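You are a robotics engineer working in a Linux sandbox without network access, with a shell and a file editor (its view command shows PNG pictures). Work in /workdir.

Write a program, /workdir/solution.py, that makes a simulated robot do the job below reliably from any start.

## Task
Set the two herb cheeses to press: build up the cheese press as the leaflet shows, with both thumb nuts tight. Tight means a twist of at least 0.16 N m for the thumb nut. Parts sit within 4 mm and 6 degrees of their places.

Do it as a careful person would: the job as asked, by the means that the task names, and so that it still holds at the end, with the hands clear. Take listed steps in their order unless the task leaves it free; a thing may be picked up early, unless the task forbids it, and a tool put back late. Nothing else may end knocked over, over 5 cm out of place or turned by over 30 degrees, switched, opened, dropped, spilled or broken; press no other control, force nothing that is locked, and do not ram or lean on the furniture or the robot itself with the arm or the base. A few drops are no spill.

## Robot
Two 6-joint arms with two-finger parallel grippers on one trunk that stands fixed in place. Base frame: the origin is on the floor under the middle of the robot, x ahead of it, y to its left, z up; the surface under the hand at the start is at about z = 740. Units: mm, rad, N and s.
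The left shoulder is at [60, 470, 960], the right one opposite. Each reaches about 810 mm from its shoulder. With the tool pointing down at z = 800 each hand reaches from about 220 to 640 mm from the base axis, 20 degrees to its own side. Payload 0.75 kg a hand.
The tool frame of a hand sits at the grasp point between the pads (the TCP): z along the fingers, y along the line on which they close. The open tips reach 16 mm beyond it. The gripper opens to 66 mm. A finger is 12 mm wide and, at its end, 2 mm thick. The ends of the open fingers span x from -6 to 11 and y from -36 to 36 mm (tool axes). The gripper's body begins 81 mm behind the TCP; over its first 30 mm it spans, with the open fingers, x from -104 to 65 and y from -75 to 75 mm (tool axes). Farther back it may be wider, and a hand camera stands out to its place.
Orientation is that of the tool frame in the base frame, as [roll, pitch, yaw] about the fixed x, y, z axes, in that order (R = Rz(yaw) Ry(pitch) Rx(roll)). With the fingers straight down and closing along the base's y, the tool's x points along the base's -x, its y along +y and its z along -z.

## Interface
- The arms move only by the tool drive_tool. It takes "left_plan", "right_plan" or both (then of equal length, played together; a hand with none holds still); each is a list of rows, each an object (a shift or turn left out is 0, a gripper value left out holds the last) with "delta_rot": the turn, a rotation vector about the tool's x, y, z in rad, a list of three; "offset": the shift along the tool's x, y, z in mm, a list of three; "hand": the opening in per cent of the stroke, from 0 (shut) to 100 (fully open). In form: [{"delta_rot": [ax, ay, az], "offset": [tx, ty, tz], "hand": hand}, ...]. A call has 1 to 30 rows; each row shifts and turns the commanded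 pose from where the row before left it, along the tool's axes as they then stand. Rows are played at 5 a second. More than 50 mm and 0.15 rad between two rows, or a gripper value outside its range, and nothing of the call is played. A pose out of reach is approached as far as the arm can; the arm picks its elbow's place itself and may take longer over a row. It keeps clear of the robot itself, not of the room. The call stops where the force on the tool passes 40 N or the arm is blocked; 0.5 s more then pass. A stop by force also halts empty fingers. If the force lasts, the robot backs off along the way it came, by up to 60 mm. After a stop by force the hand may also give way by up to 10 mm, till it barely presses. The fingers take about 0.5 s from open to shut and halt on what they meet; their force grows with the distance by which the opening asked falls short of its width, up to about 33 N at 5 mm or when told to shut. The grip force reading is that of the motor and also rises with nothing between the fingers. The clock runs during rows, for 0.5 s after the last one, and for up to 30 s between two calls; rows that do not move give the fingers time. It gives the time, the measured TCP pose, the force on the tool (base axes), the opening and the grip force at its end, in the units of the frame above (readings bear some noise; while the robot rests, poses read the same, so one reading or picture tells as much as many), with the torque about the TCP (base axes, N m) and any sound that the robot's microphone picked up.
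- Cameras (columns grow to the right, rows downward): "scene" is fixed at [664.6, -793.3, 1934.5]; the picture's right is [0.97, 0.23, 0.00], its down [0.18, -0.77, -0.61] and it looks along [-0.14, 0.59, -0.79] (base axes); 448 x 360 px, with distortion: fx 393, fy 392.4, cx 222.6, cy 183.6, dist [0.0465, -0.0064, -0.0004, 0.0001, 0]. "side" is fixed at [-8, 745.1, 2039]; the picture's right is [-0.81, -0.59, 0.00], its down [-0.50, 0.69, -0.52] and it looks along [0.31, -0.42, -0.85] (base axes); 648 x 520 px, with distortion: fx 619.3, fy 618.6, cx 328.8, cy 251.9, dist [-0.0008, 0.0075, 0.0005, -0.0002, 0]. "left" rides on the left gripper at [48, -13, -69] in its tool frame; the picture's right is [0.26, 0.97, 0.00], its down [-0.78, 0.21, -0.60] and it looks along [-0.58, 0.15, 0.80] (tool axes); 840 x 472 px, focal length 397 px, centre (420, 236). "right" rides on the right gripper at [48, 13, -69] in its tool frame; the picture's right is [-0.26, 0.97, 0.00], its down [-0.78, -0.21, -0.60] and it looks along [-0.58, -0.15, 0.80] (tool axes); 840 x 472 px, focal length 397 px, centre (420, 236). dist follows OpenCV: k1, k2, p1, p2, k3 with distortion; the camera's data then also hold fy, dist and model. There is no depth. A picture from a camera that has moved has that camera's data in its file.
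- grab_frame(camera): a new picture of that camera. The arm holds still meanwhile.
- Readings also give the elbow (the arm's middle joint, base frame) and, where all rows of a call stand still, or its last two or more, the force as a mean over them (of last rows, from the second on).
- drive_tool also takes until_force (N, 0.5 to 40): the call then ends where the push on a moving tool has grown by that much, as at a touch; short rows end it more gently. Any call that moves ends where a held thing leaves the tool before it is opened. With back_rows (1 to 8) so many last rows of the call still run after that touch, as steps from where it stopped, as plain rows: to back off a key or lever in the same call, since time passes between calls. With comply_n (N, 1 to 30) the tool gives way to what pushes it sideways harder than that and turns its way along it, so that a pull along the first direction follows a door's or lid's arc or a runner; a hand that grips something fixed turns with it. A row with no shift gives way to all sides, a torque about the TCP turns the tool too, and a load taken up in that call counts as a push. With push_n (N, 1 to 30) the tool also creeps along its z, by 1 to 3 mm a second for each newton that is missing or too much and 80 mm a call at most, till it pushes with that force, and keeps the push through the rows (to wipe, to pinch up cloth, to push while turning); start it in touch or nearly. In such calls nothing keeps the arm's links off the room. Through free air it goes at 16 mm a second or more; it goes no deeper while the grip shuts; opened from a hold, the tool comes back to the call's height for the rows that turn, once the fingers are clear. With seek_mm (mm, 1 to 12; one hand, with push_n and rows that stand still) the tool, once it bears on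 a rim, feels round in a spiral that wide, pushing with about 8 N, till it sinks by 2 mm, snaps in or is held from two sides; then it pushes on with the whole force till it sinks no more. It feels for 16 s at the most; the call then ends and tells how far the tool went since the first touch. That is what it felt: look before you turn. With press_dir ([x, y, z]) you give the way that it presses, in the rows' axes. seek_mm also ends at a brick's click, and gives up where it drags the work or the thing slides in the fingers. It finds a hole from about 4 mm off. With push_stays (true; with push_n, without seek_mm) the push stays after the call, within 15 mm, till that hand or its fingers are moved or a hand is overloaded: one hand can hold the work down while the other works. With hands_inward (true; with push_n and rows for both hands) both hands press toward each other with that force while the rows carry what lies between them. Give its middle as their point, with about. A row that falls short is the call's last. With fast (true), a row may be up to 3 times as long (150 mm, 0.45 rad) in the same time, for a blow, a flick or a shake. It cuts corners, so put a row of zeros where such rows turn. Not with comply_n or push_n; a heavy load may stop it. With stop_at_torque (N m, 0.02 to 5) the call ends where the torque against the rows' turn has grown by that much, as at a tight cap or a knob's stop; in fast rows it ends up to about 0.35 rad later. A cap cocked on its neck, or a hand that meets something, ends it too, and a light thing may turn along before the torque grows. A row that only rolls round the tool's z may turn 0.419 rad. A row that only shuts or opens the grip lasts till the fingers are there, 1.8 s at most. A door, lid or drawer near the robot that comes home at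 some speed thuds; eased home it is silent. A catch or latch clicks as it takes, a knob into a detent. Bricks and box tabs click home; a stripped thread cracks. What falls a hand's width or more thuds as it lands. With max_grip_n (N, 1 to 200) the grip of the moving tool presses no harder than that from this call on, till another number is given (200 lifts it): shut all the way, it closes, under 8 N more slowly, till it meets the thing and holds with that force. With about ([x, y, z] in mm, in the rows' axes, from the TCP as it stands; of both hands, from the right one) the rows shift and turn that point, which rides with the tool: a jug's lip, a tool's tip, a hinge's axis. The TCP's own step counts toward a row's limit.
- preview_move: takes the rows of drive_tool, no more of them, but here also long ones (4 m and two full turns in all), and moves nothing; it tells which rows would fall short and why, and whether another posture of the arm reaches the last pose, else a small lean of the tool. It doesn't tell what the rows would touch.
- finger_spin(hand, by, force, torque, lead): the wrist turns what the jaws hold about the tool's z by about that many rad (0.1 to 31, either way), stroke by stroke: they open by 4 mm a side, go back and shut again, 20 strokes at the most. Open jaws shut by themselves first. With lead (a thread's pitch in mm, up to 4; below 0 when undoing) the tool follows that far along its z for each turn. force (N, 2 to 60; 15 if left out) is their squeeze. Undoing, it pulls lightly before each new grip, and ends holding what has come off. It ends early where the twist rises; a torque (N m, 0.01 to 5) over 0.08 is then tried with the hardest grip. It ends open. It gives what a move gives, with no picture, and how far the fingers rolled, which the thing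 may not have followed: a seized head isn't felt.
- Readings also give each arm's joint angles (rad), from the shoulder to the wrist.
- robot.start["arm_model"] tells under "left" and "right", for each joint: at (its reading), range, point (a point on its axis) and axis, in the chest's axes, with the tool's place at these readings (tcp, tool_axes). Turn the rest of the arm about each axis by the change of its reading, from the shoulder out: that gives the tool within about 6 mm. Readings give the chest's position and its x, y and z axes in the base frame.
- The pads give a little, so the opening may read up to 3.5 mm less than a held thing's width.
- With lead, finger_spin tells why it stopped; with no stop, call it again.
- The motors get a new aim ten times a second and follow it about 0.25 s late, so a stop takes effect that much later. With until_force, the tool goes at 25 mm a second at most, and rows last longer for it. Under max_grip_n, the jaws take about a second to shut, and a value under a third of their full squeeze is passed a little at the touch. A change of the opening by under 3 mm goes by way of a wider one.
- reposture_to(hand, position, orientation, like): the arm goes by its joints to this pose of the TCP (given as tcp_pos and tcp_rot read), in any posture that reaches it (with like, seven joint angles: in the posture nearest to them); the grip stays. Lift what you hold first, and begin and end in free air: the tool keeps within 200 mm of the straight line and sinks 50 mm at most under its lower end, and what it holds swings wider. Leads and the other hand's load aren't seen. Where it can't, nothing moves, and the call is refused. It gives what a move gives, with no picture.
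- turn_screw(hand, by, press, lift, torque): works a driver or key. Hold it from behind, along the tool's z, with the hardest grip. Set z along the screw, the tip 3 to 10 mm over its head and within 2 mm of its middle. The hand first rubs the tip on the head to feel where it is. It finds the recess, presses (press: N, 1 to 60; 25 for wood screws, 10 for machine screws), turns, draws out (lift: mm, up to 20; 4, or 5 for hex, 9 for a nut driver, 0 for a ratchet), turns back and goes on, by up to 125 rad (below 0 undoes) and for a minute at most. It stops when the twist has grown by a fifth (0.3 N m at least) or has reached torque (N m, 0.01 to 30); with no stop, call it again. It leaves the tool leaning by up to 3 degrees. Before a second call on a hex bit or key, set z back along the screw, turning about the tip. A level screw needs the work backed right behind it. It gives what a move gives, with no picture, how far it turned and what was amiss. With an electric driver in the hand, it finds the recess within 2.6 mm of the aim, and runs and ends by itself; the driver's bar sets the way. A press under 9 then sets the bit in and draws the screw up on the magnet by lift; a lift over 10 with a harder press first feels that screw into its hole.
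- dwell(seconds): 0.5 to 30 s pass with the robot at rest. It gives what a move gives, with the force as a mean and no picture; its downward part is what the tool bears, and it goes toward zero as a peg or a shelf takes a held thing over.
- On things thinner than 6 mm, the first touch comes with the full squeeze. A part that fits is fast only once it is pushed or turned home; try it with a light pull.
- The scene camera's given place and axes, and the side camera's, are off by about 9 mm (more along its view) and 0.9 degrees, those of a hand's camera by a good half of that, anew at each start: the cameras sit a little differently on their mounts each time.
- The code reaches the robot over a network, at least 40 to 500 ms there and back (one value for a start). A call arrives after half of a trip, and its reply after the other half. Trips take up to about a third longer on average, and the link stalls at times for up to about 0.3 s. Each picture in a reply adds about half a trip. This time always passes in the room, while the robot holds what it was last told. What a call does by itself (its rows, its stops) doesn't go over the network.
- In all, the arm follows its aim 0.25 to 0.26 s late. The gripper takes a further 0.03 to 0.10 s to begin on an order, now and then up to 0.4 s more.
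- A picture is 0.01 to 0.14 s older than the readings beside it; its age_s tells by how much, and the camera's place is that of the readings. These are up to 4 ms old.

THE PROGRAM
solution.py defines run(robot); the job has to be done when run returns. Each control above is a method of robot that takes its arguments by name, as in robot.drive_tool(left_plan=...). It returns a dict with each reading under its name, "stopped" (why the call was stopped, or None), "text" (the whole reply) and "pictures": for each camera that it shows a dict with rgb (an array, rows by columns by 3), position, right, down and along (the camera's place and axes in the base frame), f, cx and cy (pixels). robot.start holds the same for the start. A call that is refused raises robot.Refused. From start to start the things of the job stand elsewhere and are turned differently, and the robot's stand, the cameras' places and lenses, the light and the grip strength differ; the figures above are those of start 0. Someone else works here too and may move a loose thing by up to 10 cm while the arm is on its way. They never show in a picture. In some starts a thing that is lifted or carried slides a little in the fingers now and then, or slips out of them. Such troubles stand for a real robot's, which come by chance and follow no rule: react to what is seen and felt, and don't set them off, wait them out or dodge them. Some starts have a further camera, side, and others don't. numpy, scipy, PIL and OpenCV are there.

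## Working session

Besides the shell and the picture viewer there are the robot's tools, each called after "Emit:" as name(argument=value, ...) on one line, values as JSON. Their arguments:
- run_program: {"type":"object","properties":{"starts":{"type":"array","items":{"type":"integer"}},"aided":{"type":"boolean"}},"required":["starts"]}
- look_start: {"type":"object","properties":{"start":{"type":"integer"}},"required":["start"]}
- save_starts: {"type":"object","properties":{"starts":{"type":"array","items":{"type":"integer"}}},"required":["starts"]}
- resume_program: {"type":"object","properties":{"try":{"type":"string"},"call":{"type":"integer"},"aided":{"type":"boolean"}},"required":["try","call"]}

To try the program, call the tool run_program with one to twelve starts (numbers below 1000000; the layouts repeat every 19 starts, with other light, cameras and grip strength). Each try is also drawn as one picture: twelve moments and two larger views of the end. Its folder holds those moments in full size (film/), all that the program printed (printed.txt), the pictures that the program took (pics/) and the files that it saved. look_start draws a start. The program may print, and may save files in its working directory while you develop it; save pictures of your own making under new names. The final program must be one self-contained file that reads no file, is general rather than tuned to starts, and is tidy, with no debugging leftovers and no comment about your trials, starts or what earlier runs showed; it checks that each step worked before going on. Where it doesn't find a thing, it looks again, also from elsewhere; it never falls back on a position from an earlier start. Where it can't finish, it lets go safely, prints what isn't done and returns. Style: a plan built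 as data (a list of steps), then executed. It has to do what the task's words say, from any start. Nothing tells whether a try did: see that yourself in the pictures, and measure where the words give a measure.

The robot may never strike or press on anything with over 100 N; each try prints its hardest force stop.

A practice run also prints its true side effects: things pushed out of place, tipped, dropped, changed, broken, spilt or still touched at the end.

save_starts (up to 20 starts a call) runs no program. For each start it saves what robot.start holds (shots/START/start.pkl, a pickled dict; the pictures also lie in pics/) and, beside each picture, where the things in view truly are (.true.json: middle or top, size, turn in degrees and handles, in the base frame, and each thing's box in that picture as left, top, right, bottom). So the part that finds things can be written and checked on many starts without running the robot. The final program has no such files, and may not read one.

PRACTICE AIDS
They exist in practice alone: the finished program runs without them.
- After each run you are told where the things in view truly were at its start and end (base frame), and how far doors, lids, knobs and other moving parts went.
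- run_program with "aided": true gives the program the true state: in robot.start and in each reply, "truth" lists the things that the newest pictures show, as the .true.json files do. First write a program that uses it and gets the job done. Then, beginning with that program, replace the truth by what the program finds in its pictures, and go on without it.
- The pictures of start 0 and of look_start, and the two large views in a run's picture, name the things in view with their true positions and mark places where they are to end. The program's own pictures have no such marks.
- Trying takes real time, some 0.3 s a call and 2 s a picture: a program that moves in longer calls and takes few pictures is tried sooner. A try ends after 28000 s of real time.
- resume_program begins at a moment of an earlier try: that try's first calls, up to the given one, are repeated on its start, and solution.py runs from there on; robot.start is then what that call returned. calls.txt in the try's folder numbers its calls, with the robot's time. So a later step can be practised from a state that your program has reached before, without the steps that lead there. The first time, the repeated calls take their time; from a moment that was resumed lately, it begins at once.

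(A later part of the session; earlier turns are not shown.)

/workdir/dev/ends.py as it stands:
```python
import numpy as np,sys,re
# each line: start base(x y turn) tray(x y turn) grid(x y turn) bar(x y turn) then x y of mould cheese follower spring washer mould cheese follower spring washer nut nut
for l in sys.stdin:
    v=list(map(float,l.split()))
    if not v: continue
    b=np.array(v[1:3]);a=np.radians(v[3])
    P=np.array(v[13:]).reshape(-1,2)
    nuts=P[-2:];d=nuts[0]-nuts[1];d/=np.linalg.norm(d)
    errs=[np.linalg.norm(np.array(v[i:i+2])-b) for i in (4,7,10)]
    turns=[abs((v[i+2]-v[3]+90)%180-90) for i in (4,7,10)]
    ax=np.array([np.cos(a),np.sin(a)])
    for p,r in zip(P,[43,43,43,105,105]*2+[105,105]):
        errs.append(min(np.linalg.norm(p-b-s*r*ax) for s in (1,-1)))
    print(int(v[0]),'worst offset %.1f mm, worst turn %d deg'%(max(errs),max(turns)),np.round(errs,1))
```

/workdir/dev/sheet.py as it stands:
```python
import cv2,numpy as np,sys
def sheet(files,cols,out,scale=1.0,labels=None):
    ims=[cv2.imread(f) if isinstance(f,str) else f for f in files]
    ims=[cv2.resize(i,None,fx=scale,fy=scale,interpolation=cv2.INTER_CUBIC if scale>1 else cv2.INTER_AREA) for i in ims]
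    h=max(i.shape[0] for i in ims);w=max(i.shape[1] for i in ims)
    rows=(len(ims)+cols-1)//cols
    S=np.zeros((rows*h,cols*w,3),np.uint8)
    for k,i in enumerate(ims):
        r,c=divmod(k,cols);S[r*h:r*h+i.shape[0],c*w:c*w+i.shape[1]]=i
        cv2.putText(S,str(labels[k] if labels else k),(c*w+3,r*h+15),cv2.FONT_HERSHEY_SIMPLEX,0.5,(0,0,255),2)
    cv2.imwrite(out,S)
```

Emit:
run_program(starts=[164,165,166,167,168,169,170,171,172,173,174,175])

```text
start 164: the program ran to its end; ended at 2434 s after 1242 calls; force stops 0; side effects: none; picture: runs/054_start164/film.png
truly, at the start (base frame, mm): cheese press base middle [499.0, -37.0, 830.0], turned -88.0 degrees; whey tray middle [325.0, 241.0, 751.0], turned -107.0 degrees; draining grid middle [644.0, 235.0, 757.0], turned 170.0 degrees; pressing bar middle [625.0, -279.0, 748.0], turned -83.0 degrees; cheese mould middle [502.0, 186.0, 770.0], turned -31.0 degrees; herb cheese middle [640.0, -95.0, 763.0], turned 53.0 degrees; wooden follower middle [546.0, -222.0, 760.0], turned -104.0 degrees; press spring middle [581.0, -457.0, 758.0], turned 149.0 degrees; brass washer middle [433.0, -435.0, 743.0], turned 131.0 degrees; cheese mould middle [567.0, 371.0, 770.0], turned -112.0 degrees; herb cheese middle [368.0, 69.0, 763.0], turned -16.0 degrees; wooden follower middle [327.0, -512.0, 760.0], turned -138.0 degrees; press spring middle [557.0, -353.0, 758.0], turned -140.0 degrees; brass washer middle [612.0, -577.0, 743.0], turned 145.0 degrees; thumb nut middle [340.0, -378.0, 749.0], turned 103.0 degrees; thumb nut middle [632.0, -473.0, 749.0], turned -77.0 degrees
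truly, at the end (base frame, mm): cheese press base middle [498.0, -36.0, 830.0], turned -88.0 degrees; whey tray middle [498.0, -36.0, 764.0], turned -88.0 degrees; draining grid middle [499.0, -35.0, 774.0], turned -88.0 degrees; pressing bar middle [498.0, -35.0, 860.0], turned -87.0 degrees; cheese mould middle [497.0, 7.0, 792.0], turned 102.0 degrees; herb cheese middle [497.0, 8.0, 789.0], turned 57.0 degrees; wooden follower middle [501.0, -77.0, 832.0], turned -148.0 degrees; press spring middle [501.0, -141.0, 886.0], turned -173.0 degrees; brass washer middle [493.0, 68.0, 907.0], turned -27.0 degrees; cheese mould middle [501.0, -78.0, 792.0], turned -55.0 degrees; herb cheese middle [500.0, -77.0, 789.0], turned -78.0 degrees; wooden follower middle [496.0, 7.0, 832.0], turned 88.0 degrees; press spring middle [493.0, 68.0, 886.0], turned 155.0 degrees; brass washer middle [502.0, -142.0, 907.0], turned -167.0 degrees; thumb nut middle [494.0, 69.0, 920.0], turned -41.0 degrees; thumb nut middle [502.0, -141.0, 920.0], turned -35.0 degrees
Setback while trying to fit the second nut: the nut is not where it was
The first nut is tight: 0.25 N m beyond its free run.
The second nut is tight: 0.24 N m beyond its free run.
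The cheeses are set to press.

start 165: the program ran to its end; ended at 2154 s after 1238 calls; force stops 0; side effects: none; picture: runs/054_start165/film.png
truly, at the start (base frame, mm): cheese press base middle [415.0, 44.0, 830.0], turned 152.0 degrees; whey tray middle [397.0, 259.0, 751.0], turned -38.0 degrees; draining grid middle [615.0, 288.0, 757.0], turned 41.0 degrees; pressing bar middle [598.0, -297.0, 748.0], turned -93.0 degrees; cheese mould middle [450.0, 462.0, 770.0], turned -39.0 degrees; herb cheese middle [697.0, -386.0, 763.0], turned -107.0 degrees; wooden follower middle [363.0, -156.0, 760.0], turned -26.0 degrees; press spring middle [492.0, -360.0, 758.0], turned 117.0 degrees; brass washer middle [618.0, -105.0, 743.0], turned 167.0 degrees; cheese mould middle [671.0, 477.0, 770.0], turned 156.0 degrees; herb cheese middle [473.0, -435.0, 763.0], turned -30.0 degrees; wooden follower middle [531.0, -278.0, 760.0], turned -1.0 degrees; press spring middle [570.0, -142.0, 758.0], turned -150.0 degrees; brass washer middle [322.0, -332.0, 743.0], turned -24.0 degrees; thumb nut middle [321.0, -441.0, 749.0], turned 58.0 degrees; thumb nut middle [558.0, -535.0, 749.0], turned -56.0 degrees
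truly, at the end (base frame, mm): cheese press base middle [416.0, 44.0, 830.0], turned 152.0 degrees; whey tray middle [415.0, 43.0, 764.0], turned 152.0 degrees; draining grid middle [415.0, 45.0, 774.0], turned -27.0 degrees; pressing bar middle [416.0, 44.0, 860.0], turned -28.0 degrees; cheese mould middle [454.0, 24.0, 792.0], turned 131.0 degrees; herb cheese middle [378.0, 62.0, 789.0], turned -39.0 degrees; wooden follower middle [379.0, 63.0, 832.0], turned -156.0 degrees; press spring middle [322.0, 92.0, 886.0], turned 18.0 degrees; brass washer middle [508.0, -5.0, 907.0], turned 179.0 degrees; cheese mould middle [378.0, 63.0, 792.0], turned -5.0 degrees; herb cheese middle [453.0, 25.0, 789.0], turned -162.0 degrees; wooden follower middle [453.0, 23.0, 832.0], turned 25.0 degrees; press spring middle [509.0, -6.0, 886.0], turned -136.0 degrees; brass washer middle [323.0, 93.0, 907.0], turned -143.0 degrees; thumb nut middle [508.0, -6.0, 920.0], turned -52.0 degrees; thumb nut middle [323.0, 93.0, 920.0], turned -101.0 degrees
Setback while trying to fit the first mould: the mould is not where it was
The first nut is tight: 0.28 N m beyond its free run.
The second nut is tight: 0.32 N m beyond its free run.
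The cheeses are set to press.

start 166: the program ran to its end; ended at 2252 s after 1165 calls; force stops 0; side effects: none; picture: runs/054_start166/film.png
truly, at the start (base frame, mm): cheese press base middle [497.0, -17.0, 830.0], turned -94.0 degrees; whey tray middle [341.0, 217.0, 751.0], turned -81.0 degrees; draining grid middle [658.0, 172.0, 757.0], turned 92.0 degrees; pressing bar middle [686.0, -440.0, 748.0], turned -2.0 degrees; cheese mould middle [572.0, 414.0, 770.0], turned -35.0 degrees; herb cheese middle [321.0, -349.0, 763.0], turned 146.0 degrees; wooden follower middle [661.0, -254.0, 760.0], turned 162.0 degrees; press spring middle [272.0, -136.0, 758.0], turned -90.0 degrees; brass washer middle [317.0, -492.0, 743.0], turned -69.0 degrees; cheese mould middle [463.0, 320.0, 770.0], turned -17.0 degrees; herb cheese middle [375.0, -47.0, 763.0], turned 126.0 degrees; wooden follower middle [559.0, -575.0, 760.0], turned 73.0 degrees; press spring middle [277.0, -497.0, 758.0], turned 2.0 degrees; brass washer middle [565.0, -275.0, 743.0], turned 150.0 degrees; thumb nut middle [639.0, -106.0, 749.0], turned 96.0 degrees; thumb nut middle [464.0, -456.0, 749.0], turned 121.0 degrees
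truly, at the end (base frame, mm): cheese press base middle [497.0, -17.0, 830.0], turned -94.0 degrees; whey tray middle [497.0, -16.0, 764.0], turned 87.0 degrees; draining grid middle [497.0, -17.0, 774.0], turned 86.0 degrees; pressing bar middle [498.0, -16.0, 860.0], turned 86.0 degrees; cheese mould middle [500.0, 26.0, 792.0], turned -140.0 degrees; herb cheese middle [495.0, -59.0, 789.0], turned -1.0 degrees; wooden follower middle [499.0, 26.0, 832.0], turned -172.0 degrees; press spring middle [490.0, -123.0, 886.0], turned -160.0 degrees; brass washer middle [504.0, 89.0, 907.0], turned 177.0 degrees; cheese mould middle [494.0, -60.0, 792.0], turned -169.0 degrees; herb cheese middle [501.0, 25.0, 789.0], turned -169.0 degrees; wooden follower middle [494.0, -60.0, 832.0], turned -12.0 degrees; press spring middle [505.0, 87.0, 886.0], turned -128.0 degrees; brass washer middle [490.0, -121.0, 907.0], turned 167.0 degrees; thumb nut middle [504.0, 88.0, 920.0], turned 95.0 degrees; thumb nut middle [490.0, -121.0, 920.0], turned 163.0 degrees
Setback while trying to fit the first mould: the mould is not where it was
The first nut is tight: 0.25 N m beyond its free run.
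The second nut is tight: 0.25 N m beyond its free run.
The cheeses are set to press.

start 167: the program ran to its end; ended at 2114 s after 1236 calls; force stops 0; side effects: none; picture: runs/054_start167/film.png
truly, at the start (base frame, mm): cheese press base middle [402.0, 43.0, 830.0], turned 171.0 degrees; whey tray middle [445.0, 196.0, 751.0], turned 8.0 degrees; draining grid middle [628.0, 214.0, 757.0], turned -100.0 degrees; pressing bar middle [735.0, -383.0, 748.0], turned -115.0 degrees; cheese mould middle [539.0, 427.0, 770.0], turned -105.0 degrees; herb cheese middle [643.0, 11.0, 763.0], turned 124.0 degrees; wooden follower middle [507.0, -101.0, 760.0], turned 117.0 degrees; press spring middle [424.0, -408.0, 758.0], turned -128.0 degrees; brass washer middle [607.0, -352.0, 743.0], turned -130.0 degrees; cheese mould middle [426.0, 361.0, 770.0], turned -86.0 degrees; herb cheese middle [293.0, -154.0, 763.0], turned -175.0 degrees; wooden follower middle [538.0, -280.0, 760.0], turned 96.0 degrees; press spring middle [662.0, -199.0, 758.0], turned -92.0 degrees; brass washer middle [374.0, -335.0, 743.0], turned -118.0 degrees; thumb nut middle [288.0, -427.0, 749.0], turned 20.0 degrees; thumb nut middle [499.0, -519.0, 749.0], turned -80.0 degrees
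truly, at the end (base frame, mm): cheese press base middle [402.0, 44.0, 830.0], turned 171.0 degrees; whey tray middle [402.0, 43.0, 764.0], turned 171.0 degrees; draining grid middle [403.0, 43.0, 774.0], turned 171.0 degrees; pressing bar middle [402.0, 44.0, 860.0], turned 171.0 degrees; cheese mould middle [360.0, 50.0, 792.0], turned -124.0 degrees; herb cheese middle [359.0, 51.0, 789.0], turned 28.0 degrees; wooden follower middle [359.0, 49.0, 832.0], turned 149.0 degrees; press spring middle [299.0, 59.0, 886.0], turned 131.0 degrees; brass washer middle [299.0, 60.0, 907.0], turned -174.0 degrees; cheese mould middle [445.0, 38.0, 792.0], turned -119.0 degrees; herb cheese middle [445.0, 39.0, 789.0], turned -10.0 degrees; wooden follower middle [445.0, 36.0, 832.0], turned 129.0 degrees; press spring middle [505.0, 27.0, 886.0], turned -67.0 degrees; brass washer middle [506.0, 27.0, 907.0], turned 103.0 degrees; thumb nut middle [506.0, 27.0, 920.0], turned -121.0 degrees; thumb nut middle [298.0, 60.0, 920.0], turned 166.0 degrees
Setback while trying to fit the second washer: the right arm stopped short (stopped in row 13 (right hand): the held thing left the tool; the commanded pose is now the measured one)
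The first nut is tight: 0.25 N m beyond its free run.
The second nut is tight: 0.25 N m beyond its free run.
The cheeses are set to press.

start 168: the program ran to its end; ended at 2103 s after 1221 calls; force stops 0; side effects: none; picture: runs/054_start168/film.png
truly, at the start (base frame, mm): cheese press base middle [446.0, -102.0, 830.0], turned 11.0 degrees; whey tray middle [472.0, 146.0, 751.0], turned 129.0 degrees; draining grid middle [723.0, 253.0, 757.0], turned 20.0 degrees; pressing bar middle [736.0, -345.0, 748.0], turned 13.0 degrees; cheese mould middle [613.0, 83.0, 770.0], turned 94.0 degrees; herb cheese middle [355.0, -312.0, 763.0], turned 145.0 degrees; wooden follower middle [289.0, -489.0, 760.0], turned -83.0 degrees; press spring middle [572.0, -525.0, 758.0], turned 135.0 degrees; brass washer middle [300.0, -387.0, 743.0], turned -86.0 degrees; cheese mould middle [565.0, 416.0, 770.0], turned -38.0 degrees; herb cheese middle [510.0, -279.0, 767.0], turned 105.0 degrees; wooden follower middle [629.0, -3.0, 760.0], turned 107.0 degrees; press spring middle [521.0, -370.0, 758.0], turned -1.0 degrees; brass washer middle [630.0, -478.0, 743.0], turned 67.0 degrees; thumb nut middle [601.0, -241.0, 749.0], turned -31.0 degrees; thumb nut middle [519.0, -483.0, 749.0], turned -51.0 degrees
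truly, at the end (base frame, mm): cheese press base middle [446.0, -104.0, 830.0], turned 10.0 degrees; whey tray middle [446.0, -105.0, 764.0], turned 10.0 degrees; draining grid middle [447.0, -105.0, 774.0], turned 10.0 degrees; pressing bar middle [447.0, -103.0, 860.0], turned 10.0 degrees; cheese mould middle [405.0, -112.0, 792.0], turned 52.0 degrees; herb cheese middle [405.0, -111.0, 789.0], turned 172.0 degrees; wooden follower middle [404.0, -111.0, 832.0], turned -22.0 degrees; press spring middle [343.0, -123.0, 886.0], turned -169.0 degrees; brass washer middle [344.0, -121.0, 907.0], turned -55.0 degrees; cheese mould middle [488.0, -97.0, 792.0], turned 148.0 degrees; herb cheese middle [487.0, -97.0, 789.0], turned 136.0 degrees; wooden follower middle [489.0, -97.0, 832.0], turned 78.0 degrees; press spring middle [549.0, -87.0, 886.0], turned -118.0 degrees; brass washer middle [550.0, -86.0, 907.0], turned 112.0 degrees; thumb nut middle [550.0, -87.0, 920.0], turned -4.0 degrees; thumb nut middle [343.0, -122.0, 920.0], turned 6.0 degrees
Setback while trying to fit the grid: the left arm stopped short (stopped in row 4 (left hand): the held thing left the tool; the commanded pose is now the measured one)
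The first nut is tight: 0.25 N m beyond its free run.
The second nut is tight: 0.26 N m beyond its free run.
The cheeses are set to press.

start 169: the program ran to its end; ended at 1796 s after 1177 calls; force stops 0; side effects: none; picture: runs/054_start169/film.png
truly, at the start (base frame, mm): cheese press base middle [403.0, 104.0, 830.0], turned 119.0 degrees; whey tray middle [370.0, 356.0, 751.0], turned 153.0 degrees; draining grid middle [659.0, 305.0, 757.0], turned 161.0 degrees; pressing bar middle [672.0, -266.0, 748.0], turned 94.0 degrees; cheese mould middle [614.0, 456.0, 770.0], turned -96.0 degrees; herb cheese middle [559.0, -252.0, 767.0], turned -126.0 degrees; wooden follower middle [588.0, 124.0, 760.0], turned -56.0 degrees; press spring middle [546.0, -331.0, 758.0], turned -3.0 degrees; brass washer middle [597.0, -361.0, 743.0], turned 67.0 degrees; cheese mould middle [682.0, 549.0, 770.0], turned 19.0 degrees; herb cheese middle [394.0, -246.0, 763.0], turned 103.0 degrees; wooden follower middle [624.0, 18.0, 760.0], turned 70.0 degrees; press spring middle [521.0, -377.0, 758.0], turned -63.0 degrees; brass washer middle [621.0, -106.0, 743.0], turned 109.0 degrees; thumb nut middle [298.0, -76.0, 749.0], turned -82.0 degrees; thumb nut middle [489.0, -428.0, 749.0], turned -18.0 degrees
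truly, at the end (base frame, mm): cheese press base middle [403.0, 104.0, 830.0], turned 119.0 degrees; whey tray middle [404.0, 104.0, 764.0], turned 119.0 degrees; draining grid middle [403.0, 104.0, 774.0], turned 119.0 degrees; pressing bar middle [404.0, 104.0, 860.0], turned 119.0 degrees; cheese mould middle [423.0, 68.0, 792.0], turned -114.0 degrees; herb cheese middle [423.0, 69.0, 789.0], turned -39.0 degrees; wooden follower middle [425.0, 67.0, 832.0], turned -69.0 degrees; press spring middle [455.0, 13.0, 886.0], turned 146.0 degrees; brass washer middle [454.0, 13.0, 907.0], turned 104.0 degrees; cheese mould middle [381.0, 142.0, 792.0], turned 120.0 degrees; herb cheese middle [382.0, 144.0, 789.0], turned -43.0 degrees; wooden follower middle [382.0, 142.0, 832.0], turned -58.0 degrees; press spring middle [353.0, 195.0, 886.0], turned 102.0 degrees; brass washer middle [353.0, 196.0, 907.0], turned 147.0 degrees; thumb nut middle [453.0, 12.0, 920.0], turned -62.0 degrees; thumb nut middle [353.0, 196.0, 920.0], turned -154.0 degrees
The first nut is tight: 0.24 N m beyond its free run.
The second nut is tight: 0.25 N m beyond its free run.
The cheeses are set to press.

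start 170: the program ran to its end; ended at 1949 s after 1238 calls; force stops 0; side effects: none; picture: runs/054_start170/film.png
truly, at the start (base frame, mm): cheese press base middle [396.0, 92.0, 830.0], turned -49.0 degrees; whey tray middle [370.0, 441.0, 751.0], turned 132.0 degrees; draining grid middle [601.0, 178.0, 757.0], turned -91.0 degrees; pressing bar middle [635.0, -230.0, 748.0], turned -92.0 degrees; cheese mould middle [677.0, 367.0, 770.0], turned -50.0 degrees; herb cheese middle [460.0, -483.0, 763.0], turned -131.0 degrees; wooden follower middle [722.0, -283.0, 760.0], turned 8.0 degrees; press spring middle [538.0, -469.0, 758.0], turned -38.0 degrees; brass washer middle [526.0, -148.0, 743.0], turned -132.0 degrees; cheese mould middle [363.0, 279.0, 770.0], turned 2.0 degrees; herb cheese middle [360.0, -301.0, 763.0], turned 159.0 degrees; wooden follower middle [292.0, -117.0, 760.0], turned -91.0 degrees; press spring middle [577.0, -102.0, 758.0], turned -15.0 degrees; brass washer middle [537.0, -283.0, 743.0], turned 23.0 degrees; thumb nut middle [689.0, -419.0, 749.0], turned -76.0 degrees; thumb nut middle [332.0, -202.0, 749.0], turned 47.0 degrees
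truly, at the end (base frame, mm): cheese press base middle [397.0, 93.0, 830.0], turned -48.0 degrees; whey tray middle [398.0, 93.0, 764.0], turned 132.0 degrees; draining grid middle [399.0, 92.0, 774.0], turned -48.0 degrees; pressing bar middle [397.0, 94.0, 860.0], turned -49.0 degrees; cheese mould middle [369.0, 124.0, 792.0], turned 64.0 degrees; herb cheese middle [368.0, 124.0, 789.0], turned 104.0 degrees; wooden follower middle [370.0, 125.0, 832.0], turned 53.0 degrees; press spring middle [328.0, 173.0, 886.0], turned 153.0 degrees; brass washer middle [328.0, 172.0, 907.0], turned -178.0 degrees; cheese mould middle [426.0, 60.0, 792.0], turned 19.0 degrees; herb cheese middle [426.0, 61.0, 789.0], turned -11.0 degrees; wooden follower middle [426.0, 61.0, 832.0], turned 105.0 degrees; press spring middle [467.0, 14.0, 886.0], turned 3.0 degrees; brass washer middle [467.0, 15.0, 907.0], turned -49.0 degrees; thumb nut middle [467.0, 15.0, 920.0], turned -8.0 degrees; thumb nut middle [328.0, 172.0, 920.0], turned -107.0 degrees
Setback while trying to fit the first follower: the follower is not where it was
The first nut is tight: 0.24 N m beyond its free run.
The second nut is tight: 0.29 N m beyond its free run.
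The cheeses are set to press.

start 171: the program ran to its end; ended at 2030 s after 1347 calls; force stops 0; side effects: none; picture: runs/054_start171/film.png
truly, at the start (base frame, mm): cheese press base middle [462.0, 111.0, 830.0], turned -88.0 degrees; whey tray middle [377.0, 380.0, 751.0], turned 116.0 degrees; draining grid middle [556.0, 411.0, 757.0], turned -84.0 degrees; pressing bar middle [660.0, -122.0, 748.0], turned -93.0 degrees; cheese mould middle [711.0, 325.0, 770.0], turned -90.0 degrees; herb cheese middle [627.0, 200.0, 763.0], turned -71.0 degrees; wooden follower middle [449.0, -313.0, 760.0], turned -93.0 degrees; press spring middle [671.0, -397.0, 758.0], turned -148.0 degrees; brass washer middle [288.0, -54.0, 743.0], turned -68.0 degrees; cheese mould middle [417.0, 582.0, 770.0], turned 97.0 degrees; herb cheese middle [559.0, -118.0, 763.0], turned 107.0 degrees; wooden follower middle [599.0, 77.0, 760.0], turned 92.0 degrees; press spring middle [615.0, -278.0, 758.0], turned 55.0 degrees; brass washer middle [693.0, -294.0, 743.0], turned -138.0 degrees; thumb nut middle [599.0, 10.0, 749.0], turned -102.0 degrees; thumb nut middle [285.0, -253.0, 749.0], turned 118.0 degrees
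truly, at the end (base frame, mm): cheese press base middle [461.0, 112.0, 830.0], turned -89.0 degrees; whey tray middle [461.0, 111.0, 764.0], turned 92.0 degrees; draining grid middle [462.0, 113.0, 774.0], turned -88.0 degrees; pressing bar middle [461.0, 112.0, 860.0], turned -88.0 degrees; cheese mould middle [459.0, 155.0, 792.0], turned -6.0 degrees; herb cheese middle [462.0, 70.0, 789.0], turned -97.0 degrees; wooden follower middle [460.0, 155.0, 832.0], turned 146.0 degrees; press spring middle [462.0, 6.0, 886.0], turned -110.0 degrees; brass washer middle [463.0, 6.0, 907.0], turned -47.0 degrees; cheese mould middle [463.0, 69.0, 792.0], turned 38.0 degrees; herb cheese middle [459.0, 155.0, 789.0], turned 150.0 degrees; wooden follower middle [462.0, 69.0, 832.0], turned 84.0 degrees; press spring middle [458.0, 215.0, 886.0], turned 129.0 degrees; brass washer middle [459.0, 216.0, 907.0], turned -63.0 degrees; thumb nut middle [458.0, 217.0, 920.0], turned -60.0 degrees; thumb nut middle [463.0, 7.0, 920.0], turned -66.0 degrees
The first nut is tight: 0.25 N m beyond its free run.
The second nut is tight: 0.26 N m beyond its free run.
The cheeses are set to press.

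start 172: the program ran to its end; ended at 2035 s after 1153 calls; force stops 0; side effects: none; picture: runs/054_start172/film.png
truly, at the start (base frame, mm): cheese press base middle [371.0, 10.0, 830.0], turned -3.0 degrees; whey tray middle [381.0, 242.0, 751.0], turned 147.0 degrees; draining grid middle [556.0, 197.0, 757.0], turned 95.0 degrees; pressing bar middle [604.0, -75.0, 748.0], turned -65.0 degrees; cheese mould middle [427.0, 438.0, 770.0], turned -177.0 degrees; herb cheese middle [328.0, -133.0, 763.0], turned 129.0 degrees; wooden follower middle [606.0, -441.0, 760.0], turned -77.0 degrees; press spring middle [411.0, -497.0, 758.0], turned 25.0 degrees; brass washer middle [568.0, -544.0, 743.0], turned -34.0 degrees; cheese mould middle [634.0, 409.0, 770.0], turned -53.0 degrees; herb cheese middle [622.0, -320.0, 763.0], turned -96.0 degrees; wooden follower middle [726.0, -420.0, 760.0], turned 172.0 degrees; press spring middle [534.0, -300.0, 758.0], turned -108.0 degrees; brass washer middle [356.0, -538.0, 743.0], turned -116.0 degrees; thumb nut middle [370.0, -319.0, 749.0], turned -57.0 degrees; thumb nut middle [545.0, -357.0, 749.0], turned -119.0 degrees
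truly, at the end (base frame, mm): cheese press base middle [372.0, 7.0, 830.0], turned -4.0 degrees; whey tray middle [372.0, 7.0, 764.0], turned -4.0 degrees; draining grid middle [372.0, 7.0, 774.0], turned -3.0 degrees; pressing bar middle [371.0, 8.0, 860.0], turned -4.0 degrees; cheese mould middle [414.0, 5.0, 792.0], turned 149.0 degrees; herb cheese middle [331.0, 10.0, 789.0], turned -135.0 degrees; wooden follower middle [415.0, 5.0, 832.0], turned -28.0 degrees; press spring middle [476.0, 1.0, 886.0], turned -119.0 degrees; brass washer middle [267.0, 14.0, 907.0], turned -34.0 degrees; cheese mould middle [329.0, 11.0, 792.0], turned -178.0 degrees; herb cheese middle [415.0, 6.0, 789.0], turned -53.0 degrees; wooden follower middle [329.0, 10.0, 832.0], turned -118.0 degrees; press spring middle [267.0, 14.0, 886.0], turned -38.0 degrees; brass washer middle [476.0, 1.0, 907.0], turned 107.0 degrees; thumb nut middle [476.0, 1.0, 920.0], turned 176.0 degrees; thumb nut middle [267.0, 14.0, 920.0], turned -150.0 degrees
The first nut is tight: 0.24 N m beyond its free run.
The second nut is tight: 0.26 N m beyond its free run.
The cheeses are set to press.

start 173: the program ran to its end; ended at 1788 s after 1173 calls; force stops 0; side effects: none; picture: runs/054_start173/film.png
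truly, at the start (base frame, mm): cheese press base middle [322.0, -69.0, 830.0], turned 2.0 degrees; whey tray middle [378.0, 300.0, 751.0], turned 69.0 degrees; draining grid middle [510.0, 138.0, 757.0], turned -92.0 degrees; pressing bar middle [624.0, -357.0, 748.0], turned 93.0 degrees; cheese mould middle [313.0, 81.0, 770.0], turned 16.0 degrees; herb cheese middle [495.0, -463.0, 763.0], turned -91.0 degrees; wooden follower middle [564.0, -163.0, 760.0], turned 104.0 degrees; press spring middle [304.0, -210.0, 758.0], turned 123.0 degrees; brass washer middle [245.0, -245.0, 743.0], turned -165.0 degrees; cheese mould middle [576.0, 458.0, 770.0], turned -37.0 degrees; herb cheese middle [388.0, -473.0, 763.0], turned -148.0 degrees; wooden follower middle [596.0, 2.0, 760.0], turned 160.0 degrees; press spring middle [627.0, -177.0, 758.0], turned -103.0 degrees; brass washer middle [398.0, -605.0, 743.0], turned -79.0 degrees; thumb nut middle [698.0, -388.0, 749.0], turned 11.0 degrees; thumb nut middle [550.0, -246.0, 749.0], turned 49.0 degrees
truly, at the end (base frame, mm): cheese press base middle [322.0, -69.0, 830.0], turned 2.0 degrees; whey tray middle [321.0, -70.0, 764.0], turned 2.0 degrees; draining grid middle [322.0, -70.0, 774.0], turned -178.0 degrees; pressing bar middle [321.0, -70.0, 860.0], turned -178.0 degrees; cheese mould middle [279.0, -71.0, 792.0], turned 157.0 degrees; herb cheese middle [365.0, -67.0, 789.0], turned -6.0 degrees; wooden follower middle [279.0, -70.0, 832.0], turned 123.0 degrees; press spring middle [218.0, -75.0, 886.0], turned 144.0 degrees; brass washer middle [426.0, -65.0, 907.0], turned 91.0 degrees; cheese mould middle [365.0, -68.0, 792.0], turned -55.0 degrees; herb cheese middle [280.0, -70.0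, 789.0], turned -90.0 degrees; wooden follower middle [364.0, -68.0, 832.0], turned 121.0 degrees; press spring middle [425.0, -65.0, 886.0], turned -81.0 degrees; brass washer middle [217.0, -74.0, 907.0], turned 10.0 degrees; thumb nut middle [427.0, -65.0, 920.0], turned 65.0 degrees; thumb nut middle [217.0, -74.0, 920.0], turned 100.0 degrees
Setback while trying to fit the second cheese: the right arm stopped short (stopped in row 15 (right hand): the held thing left the tool; the commanded pose is now the measured one)
The first nut is tight: 0.24 N m beyond its free run.
The second nut is tight: 0.27 N m beyond its free run.
The cheeses are set to press.

start 174: the program ran to its end; ended at 1898 s after 1153 calls; force stops 0; side effects: none; picture: runs/054_start174/film.png
truly, at the start (base frame, mm): cheese press base middle [437.0, -115.0, 830.0], turned -163.0 degrees; whey tray middle [383.0, 125.0, 751.0], turned -95.0 degrees; draining grid middle [588.0, 87.0, 757.0], turned 75.0 degrees; pressing bar middle [280.0, -536.0, 748.0], turned -70.0 degrees; cheese mould middle [383.0, 353.0, 770.0], turned 54.0 degrees; herb cheese middle [425.0, -316.0, 771.0], turned 3.0 degrees; wooden follower middle [558.0, -367.0, 760.0], turned -88.0 degrees; press spring middle [725.0, -494.0, 758.0], turned -110.0 degrees; brass washer middle [647.0, -613.0, 743.0], turned 160.0 degrees; cheese mould middle [583.0, 311.0, 770.0], turned 114.0 degrees; herb cheese middle [516.0, -501.0, 763.0], turned 5.0 degrees; wooden follower middle [542.0, -674.0, 760.0], turned -49.0 degrees; press spring middle [603.0, -576.0, 758.0], turned -127.0 degrees; brass washer middle [636.0, -261.0, 743.0], turned 41.0 degrees; thumb nut middle [383.0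, -561.0, 749.0], turned -34.0 degrees; thumb nut middle [282.0, -265.0, 749.0], turned -29.0 degrees
truly, at the end (base frame, mm): cheese press base middle [436.0, -115.0, 830.0], turned -162.0 degrees; whey tray middle [436.0, -116.0, 764.0], turned -163.0 degrees; draining grid middle [436.0, -115.0, 774.0], turned 17.0 degrees; pressing bar middle [435.0, -114.0, 860.0], turned -163.0 degrees; cheese mould middle [395.0, -128.0, 792.0], turned -171.0 degrees; herb cheese middle [394.0, -128.0, 789.0], turned 41.0 degrees; wooden follower middle [477.0, -101.0, 832.0], turned -60.0 degrees; press spring middle [536.0, -84.0, 886.0], turned -61.0 degrees; brass washer middle [335.0, -147.0, 907.0], turned -7.0 degrees; cheese mould middle [477.0, -101.0, 792.0], turned 152.0 degrees; herb cheese middle [478.0, -102.0, 789.0], turned 151.0 degrees; wooden follower middle [395.0, -127.0, 832.0], turned 31.0 degrees; press spring middle [335.0, -147.0, 886.0], turned -70.0 degrees; brass washer middle [536.0, -82.0, 907.0], turned 52.0 degrees; thumb nut middle [536.0, -83.0, 920.0], turned -151.0 degrees; thumb nut middle [336.0, -146.0, 920.0], turned -19.0 degrees
Setback while trying to fit the first washer: the washer is not where it was
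The first nut is tight: 0.28 N m beyond its free run.
The second nut is tight: 0.24 N m beyond its free run.
The cheeses are set to press.

start 175: the program ran to its end; ended at 2125 s after 1374 calls; force stops 0; side effects: none; picture: runs/054_start175/film.png
truly, at the start (base frame, mm): cheese press base middle [461.0, -50.0, 830.0], turned 42.0 degrees; whey tray middle [401.0, 191.0, 751.0], turned 178.0 degrees; draining grid middle [587.0, 190.0, 757.0], turned -105.0 degrees; pressing bar middle [641.0, -417.0, 748.0], turned 91.0 degrees; cheese mould middle [529.0, 483.0, 770.0], turned -165.0 degrees; herb cheese middle [340.0, -380.0, 763.0], turned 57.0 degrees; wooden follower middle [545.0, -235.0, 760.0], turned -83.0 degrees; press spring middle [657.0, -49.0, 758.0], turned -71.0 degrees; brass washer middle [266.0, -438.0, 743.0], turned 133.0 degrees; cheese mould middle [302.0, 299.0, 770.0], turned -37.0 degrees; herb cheese middle [479.0, -425.0, 763.0], turned -29.0 degrees; wooden follower middle [566.0, -313.0, 760.0], turned 93.0 degrees; press spring middle [697.0, -314.0, 758.0], turned -77.0 degrees; brass washer middle [580.0, -397.0, 743.0], turned 34.0 degrees; thumb nut middle [656.0, -118.0, 749.0], turned -20.0 degrees; thumb nut middle [311.0, -216.0, 749.0], turned 123.0 degrees
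truly, at the end (base frame, mm): cheese press base middle [462.0, -50.0, 830.0], turned 41.0 degrees; whey tray middle [463.0, -50.0, 764.0], turned -139.0 degrees; draining grid middle [463.0, -51.0, 774.0], turned -139.0 degrees; pressing bar middle [461.0, -50.0, 860.0], turned -139.0 degrees; cheese mould middle [495.0, -22.0, 792.0], turned 18.0 degrees; herb cheese middle [429.0, -79.0, 789.0], turned 123.0 degrees; wooden follower middle [495.0, -22.0, 832.0], turned -59.0 degrees; press spring middle [540.0, 20.0, 886.0], turned -65.0 degrees; brass washer middle [541.0, 19.0, 907.0], turned -30.0 degrees; cheese mould middle [430.0, -79.0, 792.0], turned 107.0 degrees; herb cheese middle [494.0, -21.0, 789.0], turned 147.0 degrees; wooden follower middle [430.0, -78.0, 832.0], turned 155.0 degrees; press spring middle [384.0, -120.0, 886.0], turned -154.0 degrees; brass washer middle [383.0, -119.0, 907.0], turned 34.0 degrees; thumb nut middle [541.0, 20.0, 920.0], turned -3.0 degrees; thumb nut middle [383.0, -119.0, 920.0], turned 165.0 degrees
Setback while trying to fit the bar: the bar is not where it was
Setback while trying to fit the bar: the right arm stopped short (stopped in row 11 (right hand): the held thing left the tool; the commanded pose is now the measured one)
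The first nut is tight: 0.24 N m beyond its free run.
The second nut is tight: 0.24 N m beyond its free run.
The cheeses are set to press.
```

```bash
cd /workdir; python dev/ends.py <<'E'
164 498 -36 -88 498 -36 -88 499 -35 -88 498 -35 -87 497 7 497 8 501 -77 501 -141 493 68 501 -78 500 -77 496 7 493 68 502 -142 494 69 502 -141
165 416 44 152 415 43 152 415 45 -27 416 44 -28 454 24 378 62 379 63 322 92 508 -5 378 63 453 25 453 23 509 -6 323 93 508 -6 323 93
166 497 -17 -94 497 -16 87 497 -17 86 498 -16 86 500 26 495 -59 499 26 490 -123 504 89 494 -60 501 25 494 -60 505 87 490 -121 504 88 490 -121
167 402 44 171 402 43 171 403 43 171 402 44 171 360 50 359 51 359 49 299 59 299 60 445 38 445 39 445 36 505 27 506 27 506 27 298 60
168 446 -104 10 446 -105 10 447 -105 10 447 -103 10 405 -112 405 -111 404 -111 343 -123 344 -121 488 -97 487 -97 489 -97 549 -87 550 -86 550 -87 343 -122
169 403 104 119 404 104 119 403 104 119 404 104 119 423 68 423 69 425 67 455 13 454 13 381 142 382 144 382 142 353 195 353 196 453 12 353 196
170 397 93 -48 398 93 132 399 92 -48 397 94 -49 369 124 368 124 370 125 328 173 328 172 426 60 426 61 426 61 467 14 467 15 467 15 328 172
171 461 112 -89 461 111 92 462 113 -88 461 112 -88 459 155 462 70 460 155 462 6 463 6 463 69 459 155 462 69 458 215 459 216 458 217 463 7
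172 372 7 -4 372 7 -4 372 7 -3 371 8 -4 414 5 331 10 415 5 476 1 267 14 329 11 415 6 329 10 267 14 476 1 476 1 267 14
173 322 -69 2 321 -70 2 322 -70 -178 321 -70 -178 279 -71 365 -67 279 -70 218 -75 426 -65 365 -68 280 -70 364 -68 425 -65 217 -74 427 -65 217 -74
174 436 -115 -162 436 -116 -163 436 -115 17 435 -114 -163 395 -128 394 -128 477 -101 536 -84 335 -147 477 -101 478 -102 395 -127 335 -147 536 -82 536 -83 336 -146
175 462 -50 41 463 -50 -139 463 -51 -139 461 -50 -139 495 -22 429 -79 495 -22 540 20 541 19 430 -79 494 -21 430 -78 384 -120 383 -119 541 20 383 -119
E
cmp solution.py runs/054_start175/solution.py && echo same; cd dev; python - <<'E'
import glob,cv2
from sheet import sheet
ds=sorted(glob.glob('/workdir/runs/054_*'))
sheet([sorted(glob.glob(d+'/film/11_*'))[0] for d in ds],4,'/workdir/view/a.png',0.9,[d[-3:] for d in ds])
E
```

```text
164 worst offset 2.5 mm, worst turn 1 deg [0.  1.4 1.  0.5 1.1 2.5 0.7 1.6 1.8 2.  0.5 1.6 1.1 0.3 0.3]
165 worst offset 2.2 mm, worst turn 1 deg [1.4 1.4 0.  0.2 2.2 1.5 1.8 0.8 1.2 1.5 1.3 0.8 0.4 1.  0.4]
166 worst offset 1.4 mm, worst turn 1 deg [1.  0.  1.4 0.1 1.3 1.  1.3 1.3 0.1 1.3 0.1 1.  0.8 0.4 0.8]
167 worst offset 1.8 mm, worst turn 0 deg [1.  1.4 0.  0.9 0.6 1.8 1.6 0.8 0.9 1.8 1.4 0.9 0.6 0.6 0.5]
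168 worst offset 1.9 mm, worst turn 0 deg [1.  1.4 1.4 1.4 1.4 0.6 0.9 1.9 0.6 1.4 0.8 1.3 0.6 1.4 0.5]
169 worst offset 2.7 mm, worst turn 0 deg [1.  0.  1.  1.8 2.7 1.3 1.4 0.8 1.2 2.4 0.4 1.2 0.9 0.9 0.9]
170 worst offset 2.3 mm, worst turn 1 deg [1.  2.2 1.  1.2 1.  1.8 2.3 1.6 1.1 0.2 0.2 1.  0.3 0.3 1.6]
171 worst offset 2.3 mm, worst turn 1 deg [1.  1.4 0.  1.2 1.  0.2 1.3 1.  1.2 1.2 0.2 2.3 1.  1.2 0.2]
172 worst offset 2.0 mm, worst turn 1 deg [0.  0.  1.4 1.3 1.9 1.  1.5 0.4 1.  2.  0.1 0.4 1.5 1.5 0.4]
173 worst offset 2.5 mm, worst turn 0 deg [1.4 1.  1.4 0.5 0.5 0.5 2.5 1.  0.5 1.1 1.1 2.  1.3 0.3 1.3]
174 worst offset 1.5 mm, worst turn 1 deg [1.  0.  1.4 0.3 1.1 0.7 1.5 1.2 0.7 1.1 1.3 1.2 0.6 0.5 1.5]
175 worst offset 1.7 mm, worst turn 0 deg [1.  1.4 1.  0.6 1.  0.6 1.7 0.3 0.9 0.9 0.5 1.7 0.3 1.1 0.3]
same
```

View /workdir/view/a.png

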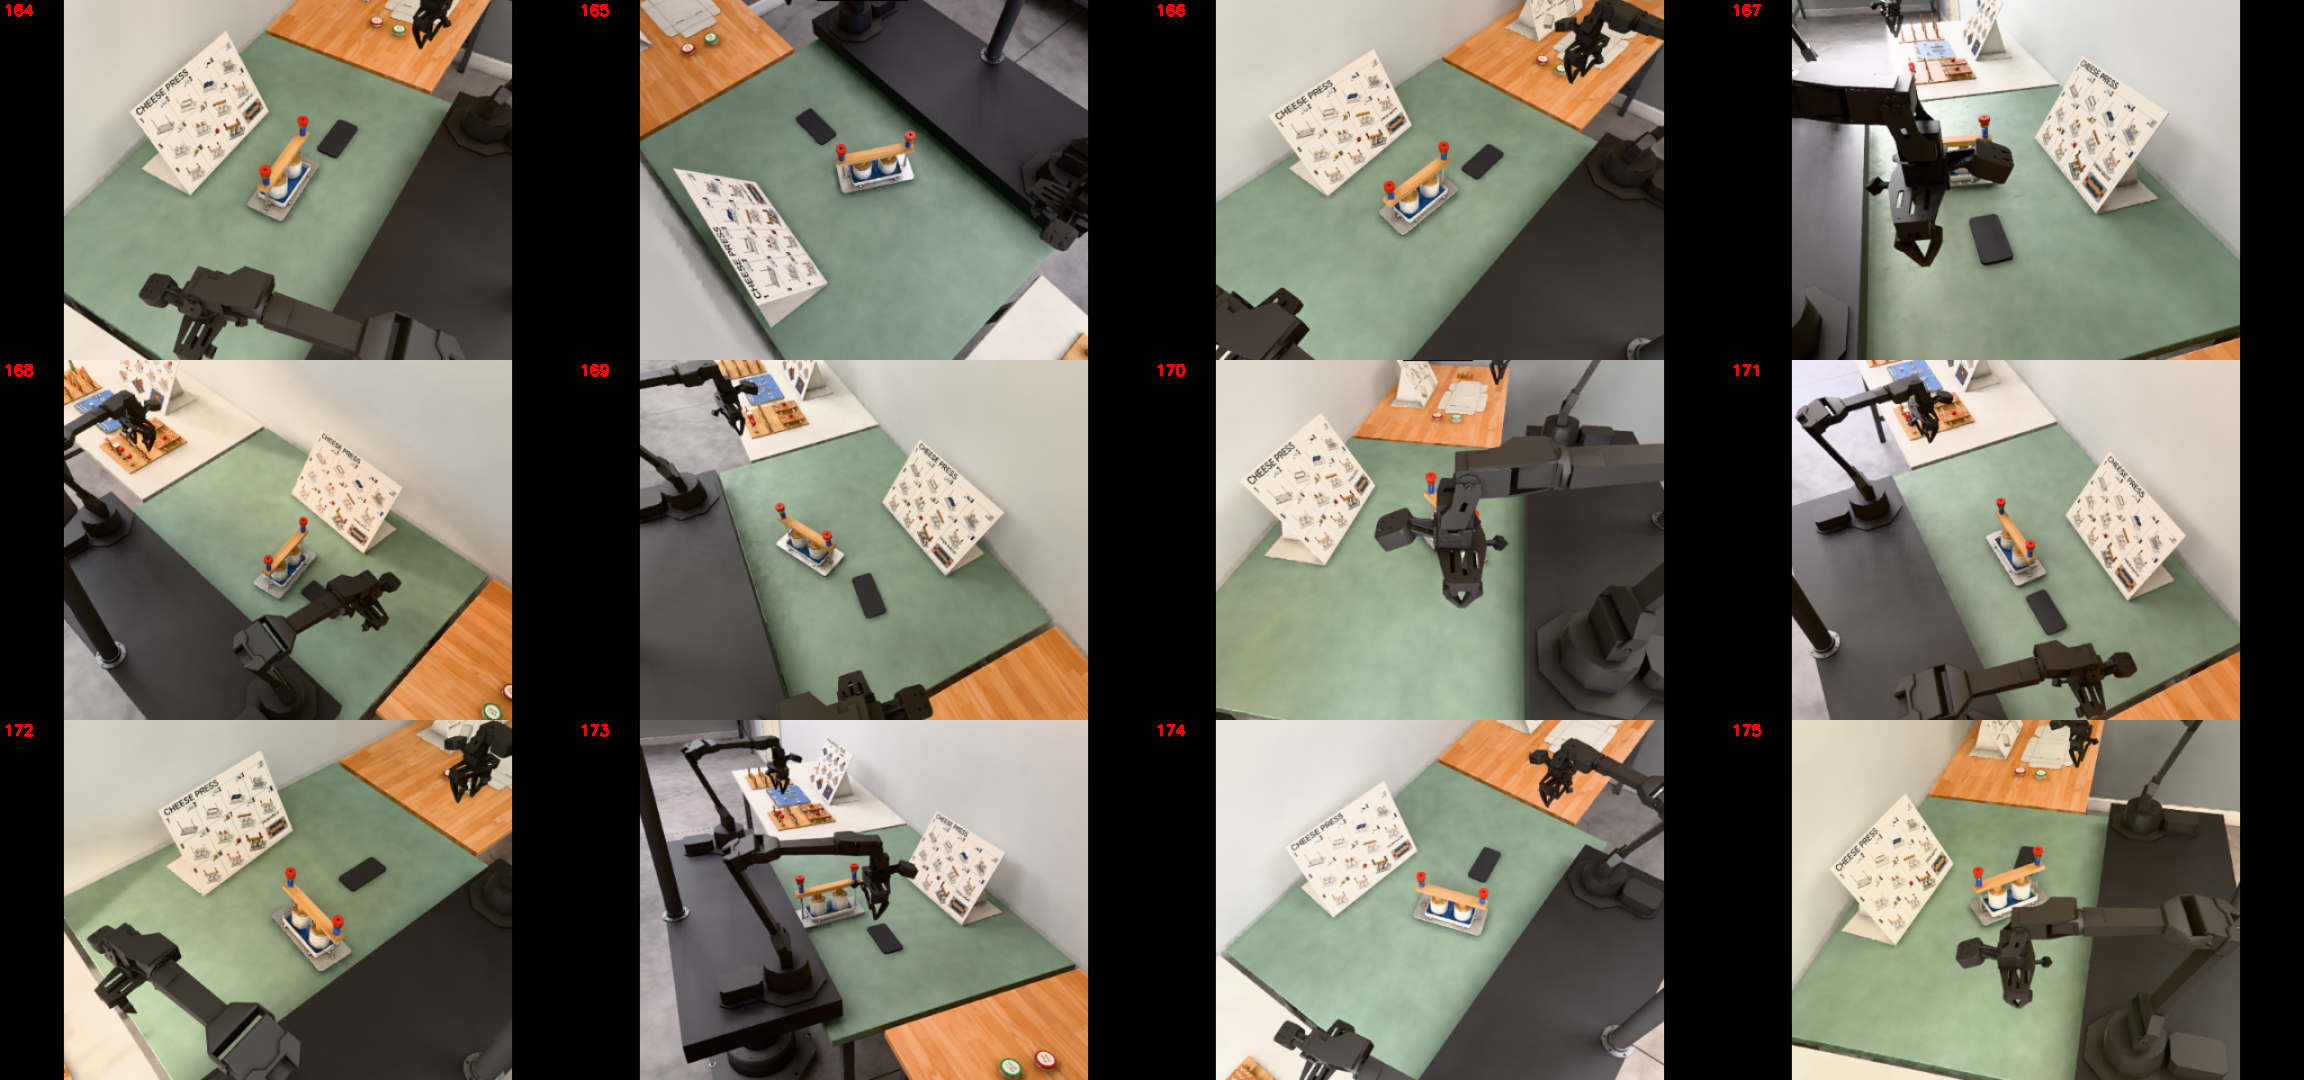

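```bash
cd /workdir; cmp solution.py dev/solution_054.py && echo identical; python -m py_compile solution.py && echo compiles; wc -l solution.py; grep -nE "open\(|truth|pickle|imwrite|np\.load|np\.save" solution.py | head; ls -d */ | tail -20
```

```text
identical
compiles
2355 solution.py
__pycache__/
dev/
pics/
runs/
shots/
start0/
view/
```

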